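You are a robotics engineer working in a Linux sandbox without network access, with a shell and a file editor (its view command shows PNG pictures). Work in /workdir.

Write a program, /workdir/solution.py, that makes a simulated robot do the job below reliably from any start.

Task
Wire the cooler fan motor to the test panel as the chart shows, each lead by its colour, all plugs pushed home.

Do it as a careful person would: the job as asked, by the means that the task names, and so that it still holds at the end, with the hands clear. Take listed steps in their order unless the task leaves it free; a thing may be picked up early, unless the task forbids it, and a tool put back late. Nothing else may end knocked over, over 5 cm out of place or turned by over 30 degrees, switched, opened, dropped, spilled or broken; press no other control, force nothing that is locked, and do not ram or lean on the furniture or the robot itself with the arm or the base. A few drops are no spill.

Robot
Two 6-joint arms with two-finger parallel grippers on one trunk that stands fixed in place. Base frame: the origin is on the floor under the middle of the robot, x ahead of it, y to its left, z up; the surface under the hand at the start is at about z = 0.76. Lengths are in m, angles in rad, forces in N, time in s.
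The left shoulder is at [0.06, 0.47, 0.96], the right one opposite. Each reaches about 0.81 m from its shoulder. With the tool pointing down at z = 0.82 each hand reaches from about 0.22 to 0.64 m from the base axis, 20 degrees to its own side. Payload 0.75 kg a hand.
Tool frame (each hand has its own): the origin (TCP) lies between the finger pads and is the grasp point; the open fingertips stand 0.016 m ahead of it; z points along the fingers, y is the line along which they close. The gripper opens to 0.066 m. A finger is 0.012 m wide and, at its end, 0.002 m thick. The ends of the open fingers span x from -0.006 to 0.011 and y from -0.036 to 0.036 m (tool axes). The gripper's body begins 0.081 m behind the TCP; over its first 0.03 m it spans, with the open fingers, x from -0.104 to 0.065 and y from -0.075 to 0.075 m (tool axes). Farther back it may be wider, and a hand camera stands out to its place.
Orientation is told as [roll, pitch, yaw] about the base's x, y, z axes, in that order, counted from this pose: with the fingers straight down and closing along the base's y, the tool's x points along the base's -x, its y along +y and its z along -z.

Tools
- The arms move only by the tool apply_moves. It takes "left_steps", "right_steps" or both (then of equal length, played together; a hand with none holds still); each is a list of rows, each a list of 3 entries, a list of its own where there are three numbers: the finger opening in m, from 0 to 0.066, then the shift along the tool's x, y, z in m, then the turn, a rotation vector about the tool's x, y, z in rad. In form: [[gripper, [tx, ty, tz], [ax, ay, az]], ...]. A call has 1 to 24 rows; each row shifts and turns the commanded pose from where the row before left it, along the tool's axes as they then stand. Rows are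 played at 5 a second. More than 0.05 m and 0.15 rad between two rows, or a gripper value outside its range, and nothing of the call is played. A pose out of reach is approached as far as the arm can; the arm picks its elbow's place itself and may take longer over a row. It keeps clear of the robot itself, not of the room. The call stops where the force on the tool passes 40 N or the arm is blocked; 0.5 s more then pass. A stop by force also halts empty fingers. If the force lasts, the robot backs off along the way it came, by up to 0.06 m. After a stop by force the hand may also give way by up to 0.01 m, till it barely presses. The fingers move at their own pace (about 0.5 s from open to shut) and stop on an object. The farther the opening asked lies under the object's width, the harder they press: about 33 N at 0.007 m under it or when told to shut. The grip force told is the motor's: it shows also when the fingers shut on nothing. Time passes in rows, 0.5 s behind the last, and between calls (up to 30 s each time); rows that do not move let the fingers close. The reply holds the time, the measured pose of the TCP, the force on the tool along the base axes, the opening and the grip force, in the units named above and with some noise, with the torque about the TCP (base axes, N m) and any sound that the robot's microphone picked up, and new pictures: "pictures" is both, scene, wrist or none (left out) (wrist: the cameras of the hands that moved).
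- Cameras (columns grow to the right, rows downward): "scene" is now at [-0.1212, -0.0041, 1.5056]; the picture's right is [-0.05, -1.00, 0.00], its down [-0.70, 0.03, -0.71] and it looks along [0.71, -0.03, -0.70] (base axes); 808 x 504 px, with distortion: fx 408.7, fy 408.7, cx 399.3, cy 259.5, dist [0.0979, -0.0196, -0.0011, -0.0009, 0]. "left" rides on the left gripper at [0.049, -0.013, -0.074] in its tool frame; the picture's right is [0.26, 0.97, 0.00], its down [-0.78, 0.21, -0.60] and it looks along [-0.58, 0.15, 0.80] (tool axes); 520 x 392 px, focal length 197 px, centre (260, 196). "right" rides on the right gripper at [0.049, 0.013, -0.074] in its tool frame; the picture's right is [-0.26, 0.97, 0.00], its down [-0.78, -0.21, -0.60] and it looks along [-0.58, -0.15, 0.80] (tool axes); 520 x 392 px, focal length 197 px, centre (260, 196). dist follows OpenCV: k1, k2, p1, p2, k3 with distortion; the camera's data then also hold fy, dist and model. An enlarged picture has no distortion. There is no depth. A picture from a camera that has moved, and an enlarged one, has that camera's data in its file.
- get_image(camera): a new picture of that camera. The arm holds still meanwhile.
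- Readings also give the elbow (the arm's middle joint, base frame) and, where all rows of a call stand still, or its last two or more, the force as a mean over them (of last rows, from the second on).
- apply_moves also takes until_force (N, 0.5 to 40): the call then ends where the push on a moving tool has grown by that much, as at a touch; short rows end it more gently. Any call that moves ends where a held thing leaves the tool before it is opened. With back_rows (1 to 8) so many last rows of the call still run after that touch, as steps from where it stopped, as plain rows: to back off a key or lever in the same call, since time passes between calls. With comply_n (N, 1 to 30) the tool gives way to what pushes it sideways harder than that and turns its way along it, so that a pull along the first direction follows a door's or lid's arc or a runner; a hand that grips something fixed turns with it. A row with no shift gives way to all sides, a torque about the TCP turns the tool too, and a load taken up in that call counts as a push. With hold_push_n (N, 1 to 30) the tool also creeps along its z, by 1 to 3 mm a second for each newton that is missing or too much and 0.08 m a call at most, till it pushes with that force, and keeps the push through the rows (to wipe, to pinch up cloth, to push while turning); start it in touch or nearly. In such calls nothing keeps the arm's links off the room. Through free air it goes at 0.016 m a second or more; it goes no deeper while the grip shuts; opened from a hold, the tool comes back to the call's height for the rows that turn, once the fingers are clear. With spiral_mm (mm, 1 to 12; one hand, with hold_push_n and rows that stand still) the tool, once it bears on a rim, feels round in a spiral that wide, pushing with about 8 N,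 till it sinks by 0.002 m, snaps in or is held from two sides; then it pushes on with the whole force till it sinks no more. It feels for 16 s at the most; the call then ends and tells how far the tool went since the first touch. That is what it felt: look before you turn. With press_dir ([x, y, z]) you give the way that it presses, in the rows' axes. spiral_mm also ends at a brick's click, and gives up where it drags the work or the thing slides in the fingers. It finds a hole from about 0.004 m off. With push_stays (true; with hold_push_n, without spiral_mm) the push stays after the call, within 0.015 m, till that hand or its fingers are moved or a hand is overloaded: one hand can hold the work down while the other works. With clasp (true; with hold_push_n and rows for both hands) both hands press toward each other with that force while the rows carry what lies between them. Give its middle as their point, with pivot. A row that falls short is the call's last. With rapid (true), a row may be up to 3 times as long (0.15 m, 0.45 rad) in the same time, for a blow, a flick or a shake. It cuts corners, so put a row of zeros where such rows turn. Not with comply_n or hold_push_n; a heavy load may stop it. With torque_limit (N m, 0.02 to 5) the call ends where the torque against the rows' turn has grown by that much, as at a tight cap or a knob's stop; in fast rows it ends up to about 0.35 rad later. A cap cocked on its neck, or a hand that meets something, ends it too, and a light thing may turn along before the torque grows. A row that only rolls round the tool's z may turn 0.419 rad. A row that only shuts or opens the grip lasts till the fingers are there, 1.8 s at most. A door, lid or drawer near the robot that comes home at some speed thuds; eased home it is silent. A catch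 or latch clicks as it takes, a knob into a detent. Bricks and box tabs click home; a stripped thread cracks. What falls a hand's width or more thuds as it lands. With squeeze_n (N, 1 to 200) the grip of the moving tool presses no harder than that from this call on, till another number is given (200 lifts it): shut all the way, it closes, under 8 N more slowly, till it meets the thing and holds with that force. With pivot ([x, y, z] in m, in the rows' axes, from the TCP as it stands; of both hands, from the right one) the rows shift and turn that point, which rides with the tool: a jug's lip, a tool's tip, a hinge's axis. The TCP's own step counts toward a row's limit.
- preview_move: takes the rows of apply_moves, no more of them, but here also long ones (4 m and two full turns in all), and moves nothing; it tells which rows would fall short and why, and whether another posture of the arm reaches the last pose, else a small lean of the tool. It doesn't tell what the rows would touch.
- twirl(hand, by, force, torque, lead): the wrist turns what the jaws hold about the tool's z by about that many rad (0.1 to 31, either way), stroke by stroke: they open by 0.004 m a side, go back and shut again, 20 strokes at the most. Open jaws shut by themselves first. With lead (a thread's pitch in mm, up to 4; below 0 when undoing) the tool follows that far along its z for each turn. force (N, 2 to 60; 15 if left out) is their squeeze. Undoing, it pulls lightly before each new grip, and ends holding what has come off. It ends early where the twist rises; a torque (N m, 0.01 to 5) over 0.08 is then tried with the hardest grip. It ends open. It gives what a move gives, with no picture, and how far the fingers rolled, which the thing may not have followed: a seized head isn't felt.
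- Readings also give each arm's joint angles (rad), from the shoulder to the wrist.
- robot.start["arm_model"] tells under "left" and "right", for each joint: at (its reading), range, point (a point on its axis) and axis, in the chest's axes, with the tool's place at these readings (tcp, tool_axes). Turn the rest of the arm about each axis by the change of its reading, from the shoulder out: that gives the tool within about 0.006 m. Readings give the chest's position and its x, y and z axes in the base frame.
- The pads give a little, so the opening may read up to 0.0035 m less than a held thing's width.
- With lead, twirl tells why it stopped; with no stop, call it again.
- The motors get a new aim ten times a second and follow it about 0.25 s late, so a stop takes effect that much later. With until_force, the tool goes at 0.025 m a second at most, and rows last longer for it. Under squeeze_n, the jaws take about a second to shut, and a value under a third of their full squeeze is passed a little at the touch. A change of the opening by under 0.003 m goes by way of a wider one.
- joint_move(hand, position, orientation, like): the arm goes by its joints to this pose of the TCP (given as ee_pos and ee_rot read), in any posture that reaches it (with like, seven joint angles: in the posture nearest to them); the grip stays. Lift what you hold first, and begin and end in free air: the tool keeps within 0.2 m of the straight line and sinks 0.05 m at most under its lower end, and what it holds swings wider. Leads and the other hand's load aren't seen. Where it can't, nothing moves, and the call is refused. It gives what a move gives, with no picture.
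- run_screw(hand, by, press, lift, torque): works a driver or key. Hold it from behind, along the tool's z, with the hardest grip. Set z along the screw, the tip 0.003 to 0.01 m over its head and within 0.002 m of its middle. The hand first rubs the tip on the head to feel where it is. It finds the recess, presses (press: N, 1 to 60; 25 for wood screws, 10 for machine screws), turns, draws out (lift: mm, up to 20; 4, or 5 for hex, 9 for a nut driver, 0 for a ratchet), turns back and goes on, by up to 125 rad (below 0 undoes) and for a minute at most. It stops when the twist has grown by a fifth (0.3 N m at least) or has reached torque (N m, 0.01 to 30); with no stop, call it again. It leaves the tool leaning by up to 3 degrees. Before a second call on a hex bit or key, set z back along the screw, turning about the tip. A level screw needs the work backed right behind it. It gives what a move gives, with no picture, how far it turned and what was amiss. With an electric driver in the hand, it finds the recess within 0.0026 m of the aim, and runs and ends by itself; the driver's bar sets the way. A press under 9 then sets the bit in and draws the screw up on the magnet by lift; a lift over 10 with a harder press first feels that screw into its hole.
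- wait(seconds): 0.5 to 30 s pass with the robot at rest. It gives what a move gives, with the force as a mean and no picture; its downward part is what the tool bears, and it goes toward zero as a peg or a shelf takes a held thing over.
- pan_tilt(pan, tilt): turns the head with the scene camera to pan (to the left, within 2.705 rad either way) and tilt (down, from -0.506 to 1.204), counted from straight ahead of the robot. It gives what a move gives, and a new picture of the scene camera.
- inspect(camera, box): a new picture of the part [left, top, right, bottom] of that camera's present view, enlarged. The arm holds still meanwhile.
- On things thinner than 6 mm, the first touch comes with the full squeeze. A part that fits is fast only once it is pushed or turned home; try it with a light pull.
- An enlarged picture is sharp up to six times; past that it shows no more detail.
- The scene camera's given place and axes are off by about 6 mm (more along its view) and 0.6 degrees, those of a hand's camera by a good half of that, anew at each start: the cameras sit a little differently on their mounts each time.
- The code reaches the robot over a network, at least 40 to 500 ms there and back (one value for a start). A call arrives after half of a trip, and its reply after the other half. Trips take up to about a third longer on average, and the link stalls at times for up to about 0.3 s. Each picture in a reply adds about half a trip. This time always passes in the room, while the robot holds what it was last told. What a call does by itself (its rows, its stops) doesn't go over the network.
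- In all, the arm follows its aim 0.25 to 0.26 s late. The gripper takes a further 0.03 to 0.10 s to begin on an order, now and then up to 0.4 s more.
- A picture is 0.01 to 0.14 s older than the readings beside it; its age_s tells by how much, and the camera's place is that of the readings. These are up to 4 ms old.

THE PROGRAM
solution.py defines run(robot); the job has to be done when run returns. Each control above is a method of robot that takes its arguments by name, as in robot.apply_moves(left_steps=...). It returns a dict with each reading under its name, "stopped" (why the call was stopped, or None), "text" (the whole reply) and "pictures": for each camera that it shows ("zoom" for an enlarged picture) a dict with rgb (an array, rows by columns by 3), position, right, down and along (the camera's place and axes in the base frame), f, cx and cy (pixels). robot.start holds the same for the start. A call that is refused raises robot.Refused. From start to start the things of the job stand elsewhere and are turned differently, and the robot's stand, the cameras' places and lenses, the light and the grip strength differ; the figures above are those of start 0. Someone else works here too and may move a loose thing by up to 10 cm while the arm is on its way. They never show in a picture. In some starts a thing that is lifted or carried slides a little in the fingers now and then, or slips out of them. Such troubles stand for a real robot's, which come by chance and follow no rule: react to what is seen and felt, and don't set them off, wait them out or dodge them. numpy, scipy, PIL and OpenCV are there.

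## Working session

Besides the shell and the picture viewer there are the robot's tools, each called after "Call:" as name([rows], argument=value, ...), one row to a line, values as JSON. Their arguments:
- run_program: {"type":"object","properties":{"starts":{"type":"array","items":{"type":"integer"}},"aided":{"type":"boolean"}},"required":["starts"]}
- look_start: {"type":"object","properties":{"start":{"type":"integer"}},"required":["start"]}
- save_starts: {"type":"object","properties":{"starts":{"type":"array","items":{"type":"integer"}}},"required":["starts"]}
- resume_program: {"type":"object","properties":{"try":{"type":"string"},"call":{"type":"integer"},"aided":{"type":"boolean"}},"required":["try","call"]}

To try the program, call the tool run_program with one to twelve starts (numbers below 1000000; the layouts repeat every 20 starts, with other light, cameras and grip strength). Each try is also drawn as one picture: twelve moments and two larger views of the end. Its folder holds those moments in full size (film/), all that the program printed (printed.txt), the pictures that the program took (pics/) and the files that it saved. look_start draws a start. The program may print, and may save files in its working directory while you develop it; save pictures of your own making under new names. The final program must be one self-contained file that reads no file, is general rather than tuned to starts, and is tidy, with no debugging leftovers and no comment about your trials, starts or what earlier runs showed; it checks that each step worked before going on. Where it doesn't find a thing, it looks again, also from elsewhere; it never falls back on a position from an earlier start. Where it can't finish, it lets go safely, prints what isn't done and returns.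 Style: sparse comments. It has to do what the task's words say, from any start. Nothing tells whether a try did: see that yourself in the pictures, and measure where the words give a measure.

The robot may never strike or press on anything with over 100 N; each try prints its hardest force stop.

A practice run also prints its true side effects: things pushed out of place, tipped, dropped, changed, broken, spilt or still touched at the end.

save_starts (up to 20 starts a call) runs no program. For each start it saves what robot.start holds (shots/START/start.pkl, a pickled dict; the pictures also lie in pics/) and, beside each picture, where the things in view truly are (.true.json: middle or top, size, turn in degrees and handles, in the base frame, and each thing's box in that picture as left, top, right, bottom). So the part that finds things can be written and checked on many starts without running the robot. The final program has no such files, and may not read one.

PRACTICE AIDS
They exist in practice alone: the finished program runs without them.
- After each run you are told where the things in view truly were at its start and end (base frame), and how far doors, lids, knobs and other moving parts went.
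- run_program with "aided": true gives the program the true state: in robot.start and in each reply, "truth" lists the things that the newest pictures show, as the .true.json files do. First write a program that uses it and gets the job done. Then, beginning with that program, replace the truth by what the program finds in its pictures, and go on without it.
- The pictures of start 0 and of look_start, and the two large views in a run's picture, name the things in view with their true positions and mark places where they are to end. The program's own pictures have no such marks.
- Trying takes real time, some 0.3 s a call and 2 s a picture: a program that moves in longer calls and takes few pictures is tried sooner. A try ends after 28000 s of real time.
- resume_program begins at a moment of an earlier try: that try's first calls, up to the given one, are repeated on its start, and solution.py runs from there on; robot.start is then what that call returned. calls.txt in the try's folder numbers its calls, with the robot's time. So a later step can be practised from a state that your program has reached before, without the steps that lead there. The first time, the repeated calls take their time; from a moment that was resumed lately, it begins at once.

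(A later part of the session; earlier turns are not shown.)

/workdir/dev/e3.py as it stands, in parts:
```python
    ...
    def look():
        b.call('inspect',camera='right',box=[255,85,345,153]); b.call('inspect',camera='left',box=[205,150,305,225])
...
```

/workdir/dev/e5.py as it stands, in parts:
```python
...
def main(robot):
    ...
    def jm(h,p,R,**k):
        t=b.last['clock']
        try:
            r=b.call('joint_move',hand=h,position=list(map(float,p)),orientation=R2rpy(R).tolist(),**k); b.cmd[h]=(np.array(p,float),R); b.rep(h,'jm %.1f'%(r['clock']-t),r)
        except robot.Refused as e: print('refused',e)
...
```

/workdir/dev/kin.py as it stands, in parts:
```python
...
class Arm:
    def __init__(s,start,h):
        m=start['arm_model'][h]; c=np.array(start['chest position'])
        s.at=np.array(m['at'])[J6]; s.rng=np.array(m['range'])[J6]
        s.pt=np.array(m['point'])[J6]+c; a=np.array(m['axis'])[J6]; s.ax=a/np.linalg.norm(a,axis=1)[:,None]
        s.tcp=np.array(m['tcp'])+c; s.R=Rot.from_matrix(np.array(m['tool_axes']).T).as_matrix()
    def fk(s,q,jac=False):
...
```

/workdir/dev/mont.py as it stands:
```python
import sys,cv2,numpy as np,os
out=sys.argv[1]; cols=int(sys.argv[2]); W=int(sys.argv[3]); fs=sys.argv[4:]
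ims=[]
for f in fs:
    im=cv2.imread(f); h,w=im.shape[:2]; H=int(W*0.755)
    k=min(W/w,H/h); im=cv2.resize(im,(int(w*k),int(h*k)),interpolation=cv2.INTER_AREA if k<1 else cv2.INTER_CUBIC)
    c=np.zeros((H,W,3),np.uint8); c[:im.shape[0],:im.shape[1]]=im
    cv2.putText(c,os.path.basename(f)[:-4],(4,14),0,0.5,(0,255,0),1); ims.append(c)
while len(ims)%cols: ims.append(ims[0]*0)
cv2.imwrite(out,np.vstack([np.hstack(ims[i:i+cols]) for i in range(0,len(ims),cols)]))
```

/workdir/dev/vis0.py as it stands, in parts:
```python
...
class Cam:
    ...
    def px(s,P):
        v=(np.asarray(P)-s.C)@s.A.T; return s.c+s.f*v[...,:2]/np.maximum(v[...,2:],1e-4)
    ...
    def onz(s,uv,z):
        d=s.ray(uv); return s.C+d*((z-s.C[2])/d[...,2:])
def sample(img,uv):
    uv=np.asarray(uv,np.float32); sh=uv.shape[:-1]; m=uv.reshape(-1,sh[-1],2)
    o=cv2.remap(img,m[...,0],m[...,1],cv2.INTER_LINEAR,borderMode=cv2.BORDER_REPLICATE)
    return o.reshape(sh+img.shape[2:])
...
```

```bash
cd /workdir; cat > dev/t8.py <<'E'
import sys,pickle; sys.path.insert(0,'dev')
from vis0 import *
def plane(cam,o,u,v,nu,nv,res):
    U,V=np.meshgrid((np.arange(nu)-nu/2)*res,(np.arange(nv)-nv/2)*res)
    return sample(cam.rgb,cam.px(o+U[...,None]*u+V[...,None]*v))[:,:,::-1].copy()
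def grid(im,step):
    h,w=im.shape[:2]
    for x in np.arange(w/2%step,w,step): im[::6,int(x)]=(0,255,0)
    for y in np.arange(h/2%step,h,step): im[int(y),::6]=(0,255,0)
    return im
L=pickle.load(open('runs/007_start10/log.pkl','rb'))
out=[]
cam=Cam(L[-1][2]['pictures']['zoom'])
print([ (a['name'],a['centre']) for a in L[-1][2]['truth']])
a=np.radians(-111); u=np.array([np.cos(a),np.sin(a),0]); v=np.array([u[1],-u[0],0])
A=plane(cam,np.array([0.244,0.128,0.7655]),u,v,900,900,0.00015); out.append(grid(A,1e-2/0.00015))
cam=Cam(L[22][2]['pictures']['left']); 
L7=pickle.load(open('runs/006_start7/log.pkl','rb')); cam=Cam(L7[11][2]['pictures']['zoom'])
p0=cam.onz([255,150],0.7655); p1=cam.onz([232,245],0.7655); u=(p1-p0)/np.linalg.norm(p1-p0); v=np.array([u[1],-u[0],0])
print(cam.C-p0,u)
A=plane(cam,(p0+p1)/2-0.004*u,u,v,900,450,0.00008); 
cam=Cam(L7[50][2]['pictures']['zoom']); p0=cam.onz([190,275],0.7655); p1=cam.onz([165,276],0.7655); u=(p1-p0)/np.linalg.norm(p1-p0); v=np.array([u[1],-u[0],0]);print(cam.C-p0,u)
B=plane(cam,p0-0.008*u,u,v,900,450,0.00008)
out.append(np.vstack([grid(A,0.005/0.00008),grid(B,0.005/0.00008)]))
cv2.imwrite('pics/a.png',np.hstack(out))
E
python3 dev/t8.py; P=runs/007_start10/pics; python3 dev/mont.py pics/b.png 3 620 $P/006_zoom.png $P/007_zoom.png $P/008_zoom.png $P/025_left.png $P/029_left.png $P/030_zoom.png
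```

```text
[('red test lead', [0.319, -0.45, 0.763]), ('red banana plug', [0.285, -0.358, 0.766]), ('red banana plug', [0.328, -0.353, 0.766]), ('yellow test lead', [0.292, 0.259, 0.762]), ('yellow banana plug', [0.223, 0.136, 0.766]), ('yellow banana plug', [0.265, 0.12, 0.766]), ('blue test lead', [0.471, 0.415, 0.762]), ('blue banana plug', [0.403, 0.32, 0.766]), ('blue banana plug', [0.439, 0.295, 0.766]), ('black test lead', [0.456, -0.461, 0.763]), ('black banana plug', [0.458, -0.357, 0.766]), ('black banana plug', [0.501, -0.363, 0.766]), ('cooler fan motor', [0.401, 0.117, 0.843]), ('oil can', [0.5, -0.56, 0.853]), ('binding thread reel', [0.505, -0.43, 0.785]), ('wiring chart', [0.426, -0.11, 0.926])]
[0.016504   0.06363635 0.1062    ] [-0.34642059 -0.9380793   0.        ]
[-0.53813922  0.2705947   0.73      ] [-0.05020066  0.99873915  0.        ]
```

View /workdir/pics/a.png

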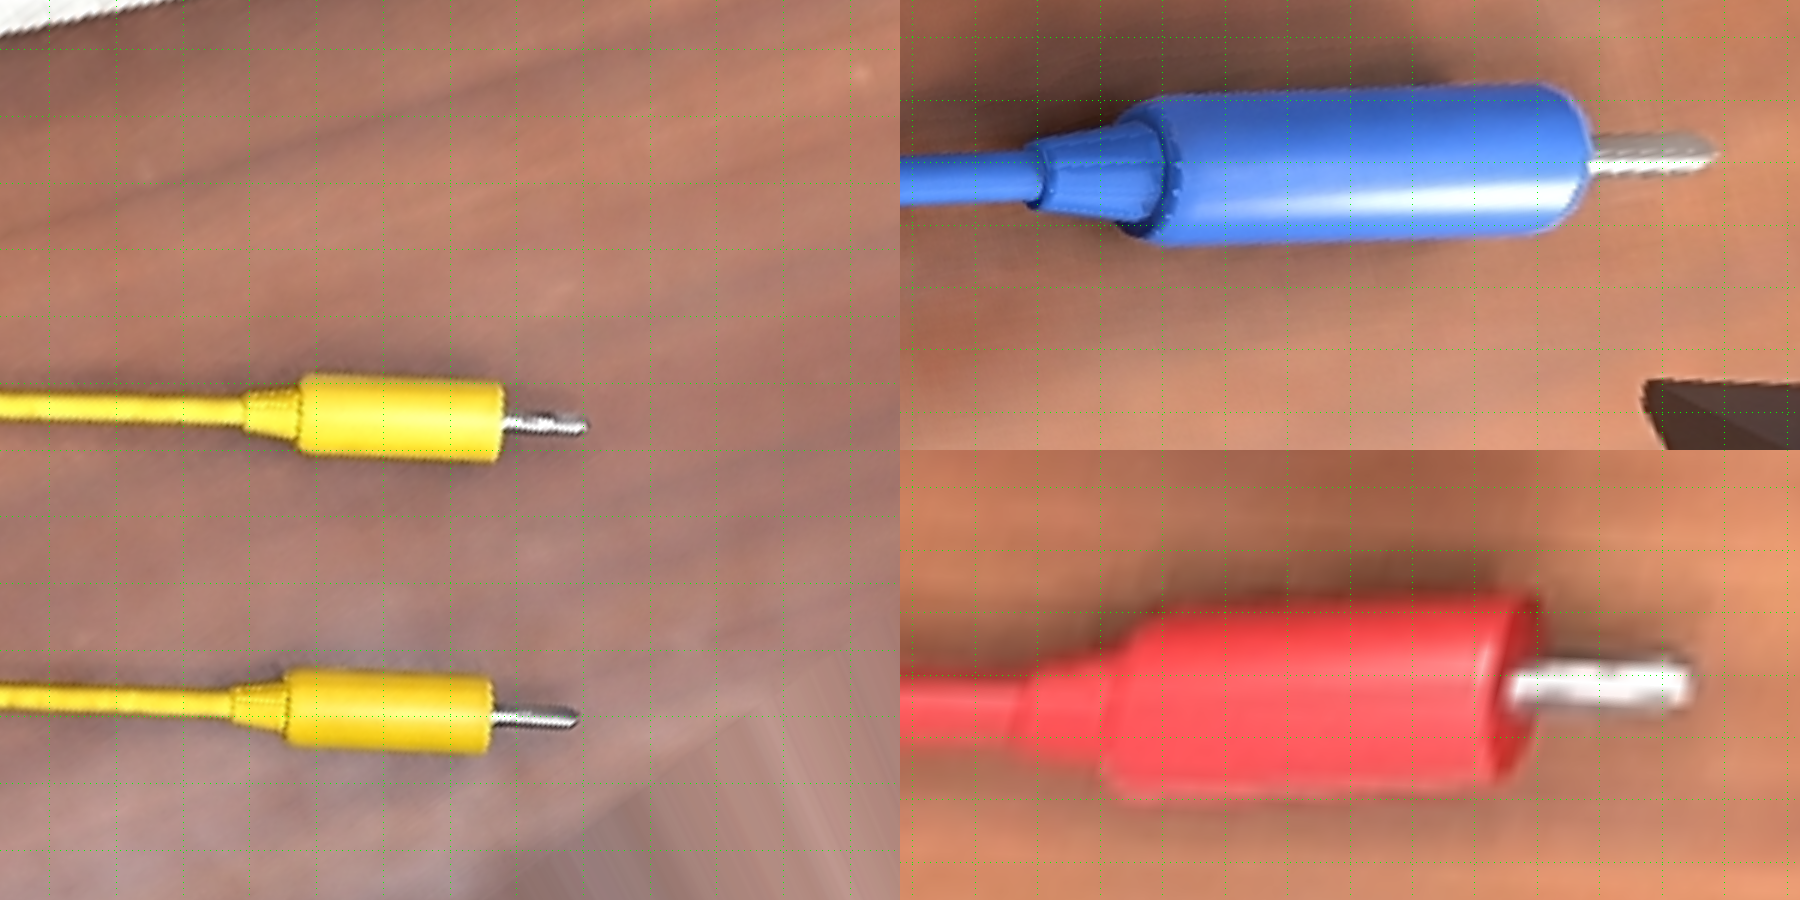

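View /workdir/pics/b.png

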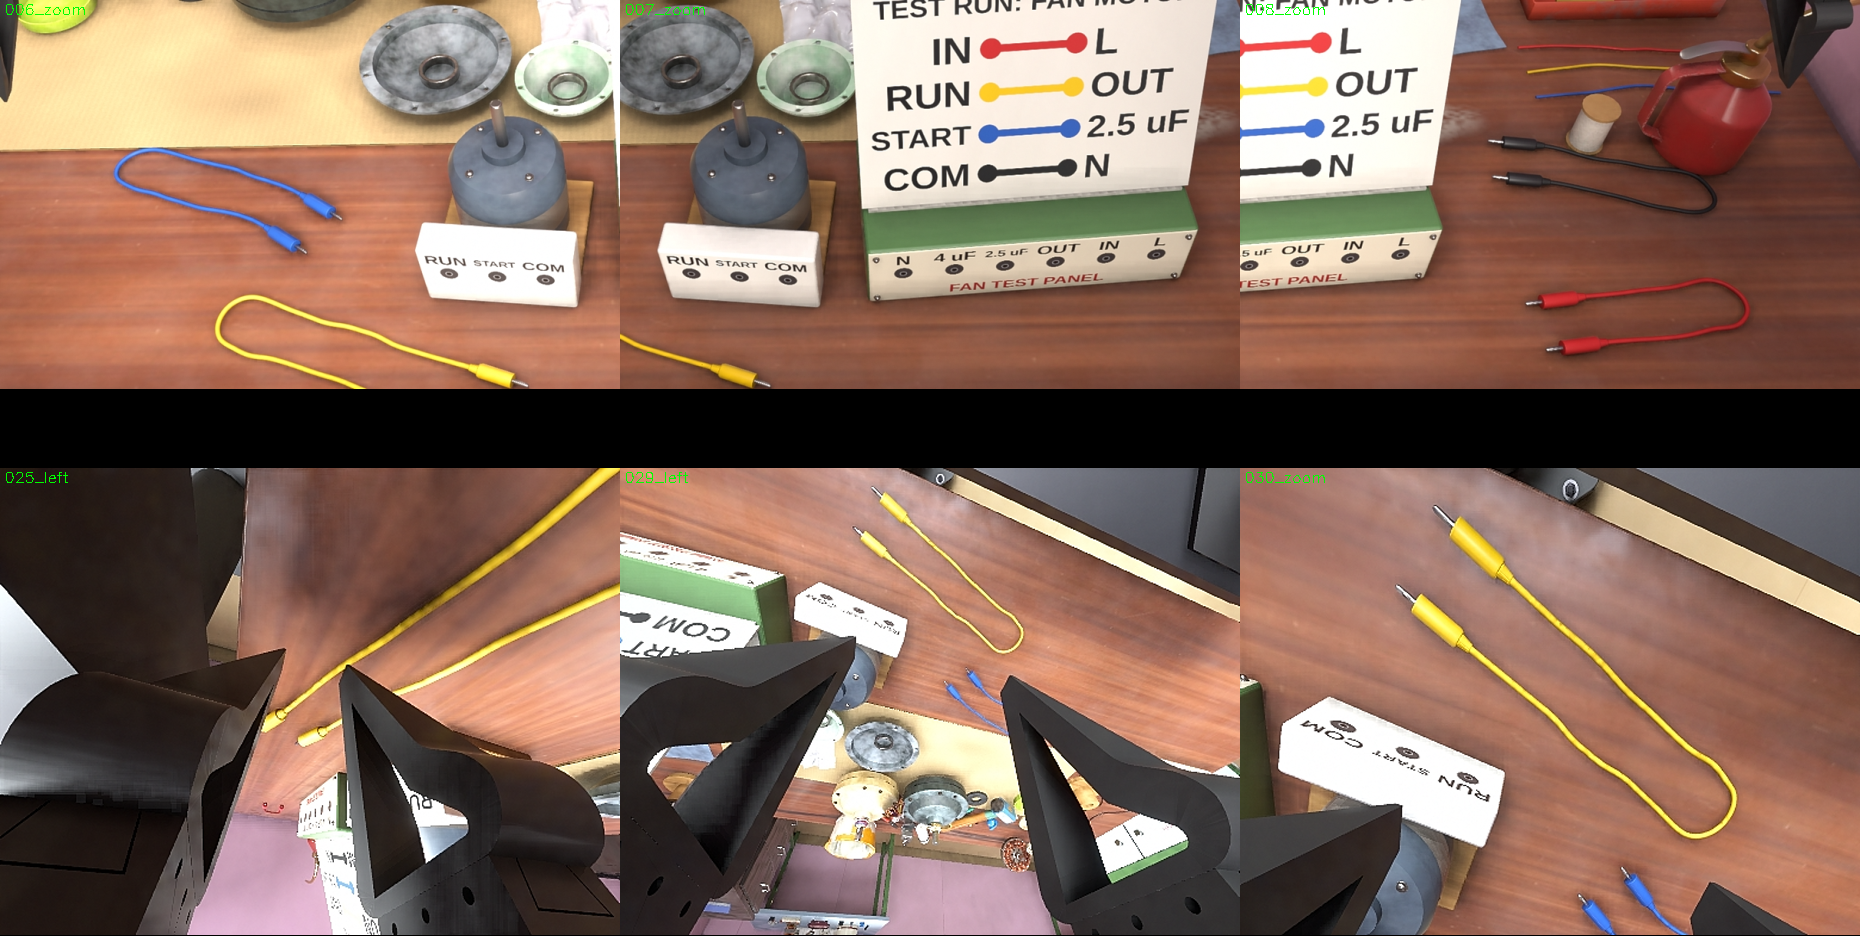

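```bash
cd /workdir; mkdir -p src; cat > src/a_base.py <<'E'
"""Wires the cooler fan motor to the test panel with four banana leads."""
from collections import namedtuple
from itertools import combinations, product

import cv2
import numpy as np
from scipy.spatial.transform import Rotation

# Leads in working order: the two sockets of each, and its length between the plugs.
CHART = {'yellow': ('RUN', 'OUT'), 'blue': ('START', '2.5 uF'), 'red': ('IN', 'L'), 'black': ('N', 'COM')}
LENGTH = {'yellow': 0.47, 'blue': 0.39, 'red': 0.29, 'black': 0.32}
ROWS = {'panel': (('N', '4 uF', '2.5 uF', 'OUT', 'IN', 'L'), 0.042), 'motor': (('RUN', 'START', 'COM'), 0.040)}
OWNER = {name: unit for unit, (names, _) in ROWS.items() for name in names}

TABLE, SOCKET_Z, DISC = 0.76, 0.80, 0.0075
# A plug, measured from the middle of its body.
RADIUS, HALF, TIP, BOOT = 0.0057, 0.015, 0.028, 0.0235
HANDS = ('left', 'right')
SIDE = {'left': 1, 'right': -1}
EYE = {hand: np.array([0.049, -0.013 * SIDE[hand], -0.074]) for hand in HANDS}
UP = np.array([0.0, 0.0, 1.0])
DOWNWARD = np.diag([-1.0, 1.0, -1.0])

Plug = namedtuple('Plug', 'centre axis score')


class Setback(Exception):
    """A step did not work; the job goes on from a new look."""


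def norm(v):
    return np.linalg.norm(v, axis=-1)


def unit(v):
    return v / np.maximum(norm(v), 1e-12)[..., None]


def ramp(v, low, high):
    return np.clip((v - low) / (high - low), 0, 1)


def spin(vector):
    vector = np.asarray(vector, float)
    return Rotation.from_rotvec(vector.reshape(-1, 3)).as_matrix().reshape(vector.shape + (3,))


def unspin(matrix):
    return Rotation.from_matrix(matrix.reshape(-1, 3, 3)).as_rotvec().reshape(matrix.shape[:-1])


def flip(matrix):
    return np.swapaxes(matrix, -1, -2)


def apply(matrix, v):
    return (matrix @ np.asarray(v)[..., None])[..., 0]


def heading(yaw):
    return np.stack([np.cos(yaw), np.sin(yaw), np.zeros_like(yaw)], -1)


def bearing(v):
    return np.arctan2(v[..., 1], v[..., 0])


def stance(yaw, tilt, roll=0.0):
    """Tool axes with the fingers leaning by tilt toward yaw, then rolled about that heading."""
    return (spin(np.multiply.outer(yaw, UP)) @ spin(np.multiply.outer(roll, [1.0, 0, 0]))
            @ spin(np.multiply.outer(tilt, [0, -1.0, 0])) @ DOWNWARD)


def between(a, b):
    """The least rotation that takes direction a to direction b."""
    across = np.cross(a, b)
    return spin(unit(across) * np.arctan2(norm(across), np.sum(a * b, -1))[..., None])


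class Arm:
    """Kinematics of one arm; every method takes batches."""
    JOINTS = [0, 1, 3, 4, 5, 6]

    def __init__(self, start, hand):
        model = start['arm_model'][hand]
        chest = np.array(start['chest position'])
        self.at, self.range, self.point, self.axis = (
            np.array(model[key], float)[self.JOINTS] for key in ('at', 'range', 'point', 'axis'))
        self.point += chest
        self.axis = unit(self.axis)
        self.tcp = np.array(model['tcp']) + chest
        self.axes = Rotation.from_matrix(np.array(model['tool_axes']).T).as_matrix()
        self.shoulder, elbow, wrist = self.point[[1, 2, 4]]
        upper, fore = elbow - self.shoulder, wrist - elbow
        self.upper, self.fore, self.hand = norm(upper), norm(fore), norm(self.tcp - wrist)
        self.azimuth = bearing(wrist - self.shoulder)
        self.slopes = [np.arctan2(v[2], v @ heading(self.azimuth)) for v in (upper, fore)]

    def forward(self, q):
        """TCP, tool axes, and each joint's point and axis."""
        turns = spin(self.axis * (q - self.at)[..., None])
        rot, shift = np.broadcast_to(np.eye(3), q.shape[:-1] + (3, 3)), 0.0
        points, axes = [], []
        for j in range(6):
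            points.append(rot @ self.point[j] + shift)
            axes.append(rot @ self.axis[j])
            rot = rot @ turns[..., j, :, :]
            shift = points[-1] - rot @ self.point[j]
        return rot @ self.tcp + shift, rot @ self.axes, np.stack(points, -2), np.stack(axes, -2)

    def pose(self, q):
        return self.forward(q)[:2]

    def jacobian(self, q):
        p, _, points, axes = self.forward(q)
        return flip(np.concatenate([np.cross(axes, p[..., None, :] - points), axes], -1))

    def inverse(self, p, rot, branch):
        """Joint angles with the wrist bent to the side given by branch (1 or -1)."""
        v = p - self.hand * rot[..., 2] - self.shoulder
        far, rise = norm(v), np.arctan2(v[..., 2], norm(v[..., :2]))
        a, b = self.upper, self.fore
        upper = rise + np.arccos(np.clip((a * a + far ** 2 - b * b) / (2 * a * far), -1, 1)) - self.slopes[0]
        fore = rise - np.arccos(np.clip((b * b + far ** 2 - a * a) / (2 * b * far), -1, 1)) - self.slopes[1]
        q = np.zeros(v.shape[:-1] + (6,))
        q[..., :3] = self.at[:3] + np.stack([self.axis[0, 2] * (bearing(v) - self.azimuth), -upper, upper - fore], -1)
        _, straight, _, axes = self.forward(q)
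        basis = np.stack([axes[..., 3, :], axes[..., 4, :], np.cross(axes[..., 3, :], axes[..., 4, :])], -1)
        m = flip(basis) @ rot @ flip(straight) @ basis
        q[..., 3] = np.arctan2(branch * m[..., 1, 0], -branch * m[..., 2, 0])
        q[..., 4] = branch * np.arctan2(np.hypot(m[..., 1, 0], m[..., 2, 0]), m[..., 0, 0])
        q[..., 5] = np.arctan2(branch * m[..., 0, 1], branch * m[..., 0, 2])
        return q

    def nearest(self, p, rot, like):
        options = np.array([self.inverse(p, rot, branch) for branch in (1, -1)])
        options[..., [3, 5]] += 2 * np.pi * np.round((like - options)[..., [3, 5]] / (2 * np.pi))
        return np.where((norm(options[0] - like) <= norm(options[1] - like))[..., None], options[0], options[1])

    def through(self, points, q):
        """Keeps the wrist angles of q and solves the first three joints for these TCP points."""
        q = q.copy()
        for _ in range(7):
            jac = self.jacobian(q)[..., :3, :3]
            step = apply(flip(jac) @ np.linalg.inv(jac @ flip(jac) + 1e-4 * np.eye(3)), points - self.pose(q)[0])
            q[..., :3] += np.clip(step, -0.4, 0.4)
        return q

    def slack(self, q):
        """How far, in rad, the joints are from their stops and the elbow from straight."""
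        stops = np.minimum(q - self.range[:, 0], self.range[:, 1] - q).min(-1)
        bend = q[..., 2] - self.at[2] + self.slopes[0] - self.slopes[1]
        return np.minimum(stops, bend - 0.3)

    def loads(self, q):
        """Relative gravity torques at the joints."""
        p, _, points, axes = self.forward(q)
        masses = np.stack([points[..., 2, :], points[..., 4, :], (p + points[..., 4, :]) / 2], -2)
        weights = np.array([[0, 0, 0], [0.8, 0.6, 0.9], [0, 1.2, 1.8], [0, 0, 8], [0, 0, 8], [0, 0, 0]])
        levers = weights @ masses - weights.sum(1)[:, None] * points
        return np.sum(axes * np.cross(levers, -UP), -1)


class View:
    """A picture with its camera; hand and q tell the arm that it rides on."""

    def __init__(self, picture, hand=None, q=None):
        self.hand, self.q = hand, q
        self.image = picture['rgb'].astype(np.float32)
        self.f, self.middle = picture['f'], np.array([picture['cx'], picture['cy']])
        axes = Rotation.from_matrix(np.array([picture[key] for key in ('right', 'down', 'along')])).as_matrix()
        self.told = self.place, self.axes = np.array(picture['position'], float), axes
        self.masks = {}

    def project(self, points, pose=None):
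        place, axes = pose or (self.place, self.axes)
        v = (points - place[..., None, :] if pose else points - place) @ flip(axes)
        return self.middle + self.f * v[..., :2] / np.maximum(v[..., 2:], 1e-3)

    def at_height(self, pixels, z):
        rays = np.concatenate([(pixels - self.middle) / self.f, np.ones(pixels.shape[:-1] + (1,))], -1) @ self.axes
        return self.place + rays * (z - self.place[2]) / np.minimum(rays[..., 2:], -1e-3)

    def shows(self, pixels, border=0):
        return np.all((pixels >= border) & (pixels <= np.array(self.image.shape[1::-1]) - 1 - border), -1)

    def scale(self, point):
        """Pixels per metre at a point."""
        return self.f / max((point - self.place) @ self.axes[2], 0.01)

    def mask(self, colour):
        if colour not in self.masks:
            self.masks[colour] = likeness(cv2.GaussianBlur(self.image, (0, 0), 0.7), colour)
        return self.masks[colour]


class World:
    """Kalman filter over the errors of the cameras and arms and the poses of motor and panel."""
    WANDER = np.array([0.002, 0.002, 0.002, 0.004, 0.004, 0.004])

    def __init__(self, arms):
        self.arms = arms
        spreads = {'scene': [0.006] * 3 + [0.011] * 3, 'panel': [0.1, 0.1, 0.3], 'motor': [0.1, 0.1, 0.3]}
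        for hand in HANDS:
            spreads[hand, 'offset'] = [0.015] * 3 + [0.035] * 3
            spreads[hand, 'flex'] = [1e-6] + [0.008] * 4 + [1e-6]
            spreads[hand, 'wander'] = self.WANDER
            spreads[hand, 'mount'] = [0.0022] * 3 + [0.005] * 3
        ends = np.cumsum([len(s) for s in spreads.values()])
        self.part = {key: slice(end - len(s), end) for (key, s), end in zip(spreads.items(), ends)}
        self.cov = np.diag(np.concatenate(list(spreads.values())) ** 2)
        self.x = np.zeros(len(self.cov))
        self.last = {hand: arm.at for hand, arm in arms.items()}

    def memory(self, hand, q):
        return np.exp(-norm(q - self.last[hand]) / 0.4)

    def error(self, hand, q, x=None):
        """True joint angles less the readings q."""
        x = self.x if x is None else x
        offset, flex, wander = (x[..., self.part[hand, key]] for key in ('offset', 'flex', 'wander'))
        return offset + flex * self.arms[hand].loads(q) + wander * self.memory(hand, q)[..., None]

    def camera(self, view, x):
        place, axes = view.told
        if view.hand is None:
            shift = x[..., self.part['scene']]
            return place + shift[..., :3], axes @ flip(spin(shift[..., 3:]))
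        arm, mount = self.arms[view.hand], x[..., self.part[view.hand, 'mount']]
        p0, rot0 = arm.pose(view.q)
        p, rot = arm.pose(view.q + self.error(view.hand, view.q, x))
        return p + apply(rot, (place - p0) @ rot0 + mount[..., :3]), axes @ rot0 @ flip(rot @ spin(mount[..., 3:]))

    def settle(self, view):
        view.place, view.axes = self.camera(view, self.x)
        return view

    def frame(self, name):
        """Middle of the socket row, the direction into its face, and the direction to the left."""
        x, y, yaw = self.x[self.part[OWNER.get(name, name)]]
        return np.array([x, y, SOCKET_Z]), heading(yaw), heading(yaw + np.pi / 2)

    def socket(self, name, x=None):
        pose = (self.x if x is None else x)[..., self.part[OWNER[name]]]
        names, pitch = ROWS[OWNER[name]]
        along = pitch * ((len(names) - 1) / 2 - names.index(name))
        return pose * [1, 1, 0] + SOCKET_Z * UP + along * heading(pose[..., 2] + np.pi / 2)

    def loosen(self, name, spread):
        part = self.part[name]
        self.cov[part, part] += np.diag(np.square(spread))

    def arrive(self, hand, q):
        """What the arm's model misses at one posture fades as the arm moves on."""
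        keep, part = self.memory(hand, q), self.part[hand, 'wander']
        self.x[part] *= keep
        self.cov[part] *= keep
        self.cov[:, part] *= keep
        self.loosen((hand, 'wander'), self.WANDER * np.sqrt(1 - keep ** 2))
        self.last[hand] = q

    def pixels(self, view, names):
        def predict(x):
            points = np.stack([self.socket(name, x) for name in names], -2)
            return view.project(points, self.camera(view, x)).reshape(len(x), -1)
        return predict

    @staticmethod
    def linearise(predict, x):
        values = predict(np.vstack([x, x + 1e-6 * np.eye(len(x))]))
        return values[0], (values[1:] - values[0]).T / 1e-6

    def update(self, predict, seen, noise):
        x = self.x
        for _ in range(4):
            value, jac = self.linearise(predict, x)
            gain = self.cov @ jac.T @ np.linalg.inv(jac @ self.cov @ jac.T + noise ** 2 * np.eye(len(value)))
            x = self.x + gain @ (seen - value + jac @ (x - self.x))
        self.x, self.cov = x, self.cov - gain @ jac @ self.cov
        self.cov = (self.cov + self.cov.T) / 2

    def learn(self, view, found, noise=0.0002):
        """Takes in sockets seen at these pixels."""
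        if found:
            names = list(found)
            noise = max(0.3, noise * view.scale(self.socket(names[0])))
            self.update(self.pixels(view, names), np.ravel([found[name] for name in names]), noise)
            self.settle(view)

    def match(self, view, blobs, names):
        """The largest consistent pairing of dark discs with these sockets."""
        if not len(blobs) or not names:
            return {}
        mean, jac = self.linearise(self.pixels(view, names), self.x)
        scales = np.array([view.scale(self.socket(name)) for name in names])
        cov = jac @ self.cov @ jac.T + np.diag(np.repeat(np.maximum(0.6, 0.0005 * scales), 2) ** 2)
        sized = np.abs(np.log(blobs[:, 2] / (2 * DISC * scales[:, None]))) < 0.33
        rows = np.arange(2 * len(names)).reshape(-1, 2)

        def distances(mean, cov):
            gaps = blobs[:, :2] - mean.reshape(-1, 1, 2)
            inverse = np.linalg.inv(cov[rows[:, :, None], rows[:, None, :]])
            return np.where(sized, np.sum(gaps @ inverse * gaps, -1), np.inf)

        best, best_score = {}, 0
        for i, j in np.argwhere(distances(mean, cov) < 16):
            m, c, pairs, score = mean, cov, {}, 0
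            while True:
                score += 1 - distances(m, c)[i, j] / 40
                pairs[i] = j
                gain = c[:, rows[i]] @ np.linalg.inv(c[np.ix_(rows[i], rows[i])])
                m, c = m + gain @ (blobs[j, :2] - m[rows[i]]), c - gain @ c[rows[i]] + 1e-6 * np.eye(len(c))
                rest = distances(m, c)
                rest[list(pairs)] = rest[:, list(pairs.values())] = np.inf
                i, j = np.unravel_index(rest.argmin(), rest.shape)
                if rest[i, j] > 16:
                    break
            if score > best_score:
                best, best_score = pairs, score
        return {names[i]: blobs[j, :2] for i, j in best.items()}
E
cat > src/b_vision.py <<'E'


def sample(image, pixels):
    flat = np.asarray(pixels, np.float32).reshape(-1, pixels.shape[-2], 2)
    values = cv2.remap(image, flat[..., 0], flat[..., 1], cv2.INTER_LINEAR, borderMode=cv2.BORDER_REPLICATE)
    return values.reshape(pixels.shape[:-1] + image.shape[2:])


def likeness(image, colour):
    """How much each pixel looks like a lead of this colour, from 0 to 1."""
    r, g, b = np.moveaxis(image, -1, 0)
    top = image.max(-1) + 8
    if colour == 'red':
        return ramp((r - 2 * g + b) / (r + g + b + 20), 0.17, 0.33) * ramp((r - b) / top, 0.15, 0.3)
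    if colour == 'yellow':
        return ramp((np.minimum(r, g) - b) / top, 0.26, 0.44) * ramp(g / (r + 1), 0.58, 0.7)
    if colour == 'blue':
        return ramp((b - r) / top, 0.15, 0.4)
    return ramp(np.abs(r - b) / (r + b + 25), 0.24, 0.12) * ramp(top, 165, 115)


def dark_discs(view):
    """Dark ellipses on a light ground, as rows of column, row and long diameter."""
    grey = cv2.GaussianBlur(view.image.mean(2), (0, 0), 0.6)
    ground = cv2.morphologyEx(grey, cv2.MORPH_CLOSE, np.ones((41, 41), np.uint8))
    found = []
    for level in (0.7, 0.55, 0.82, 0.9):
        dark = ((grey < level * ground) & (ground > 90)).astype(np.uint8)
        for outline in cv2.findContours(dark, cv2.RETR_CCOMP, cv2.CHAIN_APPROX_NONE)[0]:
            area = -cv2.contourArea(outline, True)
            if not 10 <= len(outline) <= 300 or area < 8:
                continue
            centre, sizes, _ = cv2.fitEllipse(outline)
            solid = cv2.contourArea(cv2.convexHull(outline)) < 1.12 * area + 2
            if solid and min(sizes) > 1 and abs(4 * area / (np.pi * sizes[0] * sizes[1]) - 1) < 0.08:
                if all(np.hypot(centre[0] - u, centre[1] - v) > 3 for u, v, _ in found):
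                    found.append((*centre, max(sizes) + 1))
    return np.array(found).reshape(-1, 3)


def find_row(view, blobs, name, free):
    """Searches the whole picture for a unit's row of free sockets; gives its pose and their pixels."""
    names, pitch = ROWS[name]
    points = view.at_height(blobs[:, :2], SOCKET_Z)
    keep = [i for i, p in enumerate(points)
            if norm(p[:2]) < 1 and abs(np.log(blobs[i, 2] / (2 * DISC * view.scale(p)))) < 0.2]
    blobs, points = blobs[keep], points[keep]
    along = np.array([pitch * ((len(names) - 1) / 2 - names.index(socket)) for socket in free])
    best, best_score = (None, {}), 0
    for a, b, (i, j) in product(points, points, combinations(range(len(free)), 2)):
        step = (a - b) / (along[i] - along[j])
        if abs(norm(step) - 1) < 0.045 and step[1] > 0.6:
            middle = a - along[i] * step
            gaps = norm(middle + along[:, None, None] * step - points)
            score = np.sum(ramp(gaps.min(1), 0.003, 0)) - 5 * abs(norm(step) - 1)
            if score > best_score:
                found = {socket: blobs[gap.argmin(), :2] for socket, gap in zip(free, gaps) if gap.min() < 0.003}
                best, best_score = (np.array([*middle[:2], bearing(step) - np.pi / 2]), found), score
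    return best


def edges(view, mask, pixels, normals, reach, width):
    """Along each outward normal: the offset in pixels at which the mask falls off, and how clearly."""
    n, w = int(np.ceil(reach)), max(2, int(round(width)))
    offsets = np.arange(-n - w, n + w) + 0.5
    line = pixels[:, None] + offsets[:, None] * normals[:, None]
    sums = np.pad(np.cumsum(sample(mask, line), 1), ((0, 0), (1, 0)))
    steps = (2 * sums[:, w:-w] - sums[:, :-2 * w] - sums[:, 2 * w:]) / w
    best = np.argmax(steps - 0.2 * np.abs(np.arange(-n, n + 1)) / n, 1)
    strength = steps[np.arange(len(best)), best] * view.shows(pixels, 3)
    span = 3 if w > 2 else 2
    near = best[:, None] - n + np.arange(-span, span + 0.1, 0.5)
    colours = sample(view.image, pixels[:, None] + near[..., None] * normals[:, None])
    change = colours[:, :1] - colours[:, -1:]
    inside = np.clip(np.sum((colours - colours[:, -1:]) * change, -1) / (np.sum(change ** 2, -1) + 1), 0, 1)
    return best - n - span - 0.25 + 0.5 * inside.sum(1), strength


def fit_disc(view, centre, left, reach):
    """Fits the rim of a partly hidden socket near centre; gives its middle and the share of rim seen."""
    scale = view.scale(centre)
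    grey = cv2.GaussianBlur(view.image.min(2), (0, 0), 0.7)
    plane = np.array([left, UP])
    angles = np.linspace(0, 2 * np.pi, 40, endpoint=False)
    ring = np.stack([np.cos(angles), np.sin(angles)], -1) @ plane
    grid = np.arange(-reach, reach + 1e-6, 0.0005)
    places = centre + np.array(list(product(grid, grid))) @ plane
    light = np.percentile(sample(grey, view.project(places[::7, None] + 1.4 * DISC * ring)), 95)
    dark = ramp(grey, 0.85 * light, 0.45 * light).astype(np.float32)
    inner, deep, outer = (sample(dark, view.project(places[:, None] + k * DISC * ring)) for k in (0.87, 0.7, 1.14))
    centre = places[np.mean(np.maximum(np.minimum(inner, deep) - outer, 0), 1).argmax()]
    for search in (0.0012, 0.0008, 0.0006):
        pixels = view.project(centre + DISC * ring)
        tangents = np.roll(pixels, -1, 0) - np.roll(pixels, 1, 0)
        normals = unit(tangents[:, ::-1] * [1, -1])
        normals *= np.sign(np.sum(normals * (pixels - view.project(centre)), -1))[:, None]
        offsets, strength = edges(view, dark, pixels, normals, max(2, search * scale), 0.0006 * scale)
        weights = (strength > 0.4) / (1 + (offsets / max(1, search * scale / 2)) ** 2)
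        jac = normals @ (view.project(centre + 1e-5 * plane) - view.project(centre)).T / 1e-5
        centre = centre + np.linalg.solve(jac.T * weights @ jac + 1e6 * np.eye(2), jac.T * weights @ offsets) @ plane
    return centre, np.mean((strength > 0.4) & (np.abs(offsets) < max(1, 0.0004 * scale)))


def outline(view, centre, axis):
    """Points on a plug's silhouette, and for each a second point that gives the contour's direction."""
    eye = view.place - centre
    ahead = eye @ axis
    toward = unit(eye - ahead * axis)
    across = np.cross(axis, toward)
    graze = np.arccos(min(0.9, RADIUS / (eye @ toward)))
    stations = []
    for sign in (1, -1):
        stations += [(s, RADIUS, sign * graze, 1e-4, 0, 0) for s in np.linspace(-0.0135, 0.014, 14)]
        stations += [(-HALF - k * (BOOT - HALF), 0.004 - 0.0014 * k, sign * graze, 1e-4, 1.65e-5, 0)
                     for k in np.linspace(0.3, 0.9, 5)]
        hidden_end = sign * ahead < HALF
        arc = np.linspace(-0.9, 0.9, 15) * graze if hidden_end else np.pi + np.linspace(-0.9, 0.9, 15) * (np.pi - graze)
        stations += [(sign * HALF, RADIUS - 0.0002, angle, 0, 0, 0.02) for angle in arc]
    stations = np.array(stations)

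    def place(s, r, angle):
        return centre + s[:, None] * axis + r[:, None] * (np.cos(angle)[:, None] * toward + np.sin(angle)[:, None] * across)

    points, beside = place(*stations[:, :3].T), place(*(stations[:, :3] + stations[:, 3:]).T)
    circle = np.linspace(0, 2 * np.pi, 16)
    pixels, clear = view.project(points), np.ones(len(points), bool)
    for rings, own in (([(-HALF, RADIUS), (HALF, RADIUS)], stations[:, 1] > 0.005),
                       ([(-HALF, 0.0042), (-BOOT, 0.003), (-0.034, 0.003)], stations[:, 1] < 0.005),
                       ([(HALF, 0.002), (TIP, 0.002)], np.full(len(points), ahead < HALF))):
        hull = cv2.convexHull(view.project(np.vstack([place(s + 0 * circle, r + 0 * circle, circle)
                                                      for s, r in rings])).astype(np.float32))
        clear &= own | np.array([cv2.pointPolygonTest(hull, (float(u), float(v)), True) < -1 for u, v in pixels])
    inward = centre + np.clip(stations[:, :1], -BOOT, HALF) * np.where(stations[:, 5:] > 0, 0.5, 1) * axis
    return points[clear], beside[clear], inward[clear]


def fit_plug(view, colour, start, frame, spread, hidden=None):
    """Fits a plug's silhouette. spread holds how far it may lie from start: along the three rows of
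    frame (the first is its axis), and in turn toward the other two."""
    centre, axis = start.centre, start.axis
    scale = view.scale(centre)
    prior = np.diag(1 / np.square(spread))
    state = np.zeros(5)
    for search in (0.005, 0.004, 0.003, 0.002, 0.0012, 0.0008, 0.0008):
        points, beside, inward = outline(view, centre, axis)
        if hidden:
            seen = ~hidden(points)
            points, beside, inward = points[seen], beside[seen], inward[seen]
        if len(points) < 8:
            return Plug(centre, axis, 0.0)
        pixels = view.project(points)
        normals = unit((view.project(beside) - pixels)[:, ::-1] * [1, -1])
        normals *= np.sign(np.sum(normals * (pixels - view.project(inward)), -1))[:, None]
        offsets, strength = edges(view, view.mask(colour), pixels, normals, max(2, search * scale), 0.0008 * scale)
        lever = ((points - centre) @ axis)[:, None]
        moves = [np.broadcast_to(row, points.shape) for row in frame] + [lever * row for row in frame[1:]]
        jac = np.stack([np.sum((view.project(points + 1e-5 * m) - pixels) * normals, -1) for m in moves], -1) / 1e-5
        noise, step = max(0.6, 0.25 * search * scale), np.zeros(5)
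        for k in range(3):
            weights = ramp(strength, 0.2, 0.5) / (noise ** 2 * (1 + 3 * (k == 0)) + (offsets - jac @ step) ** 2)
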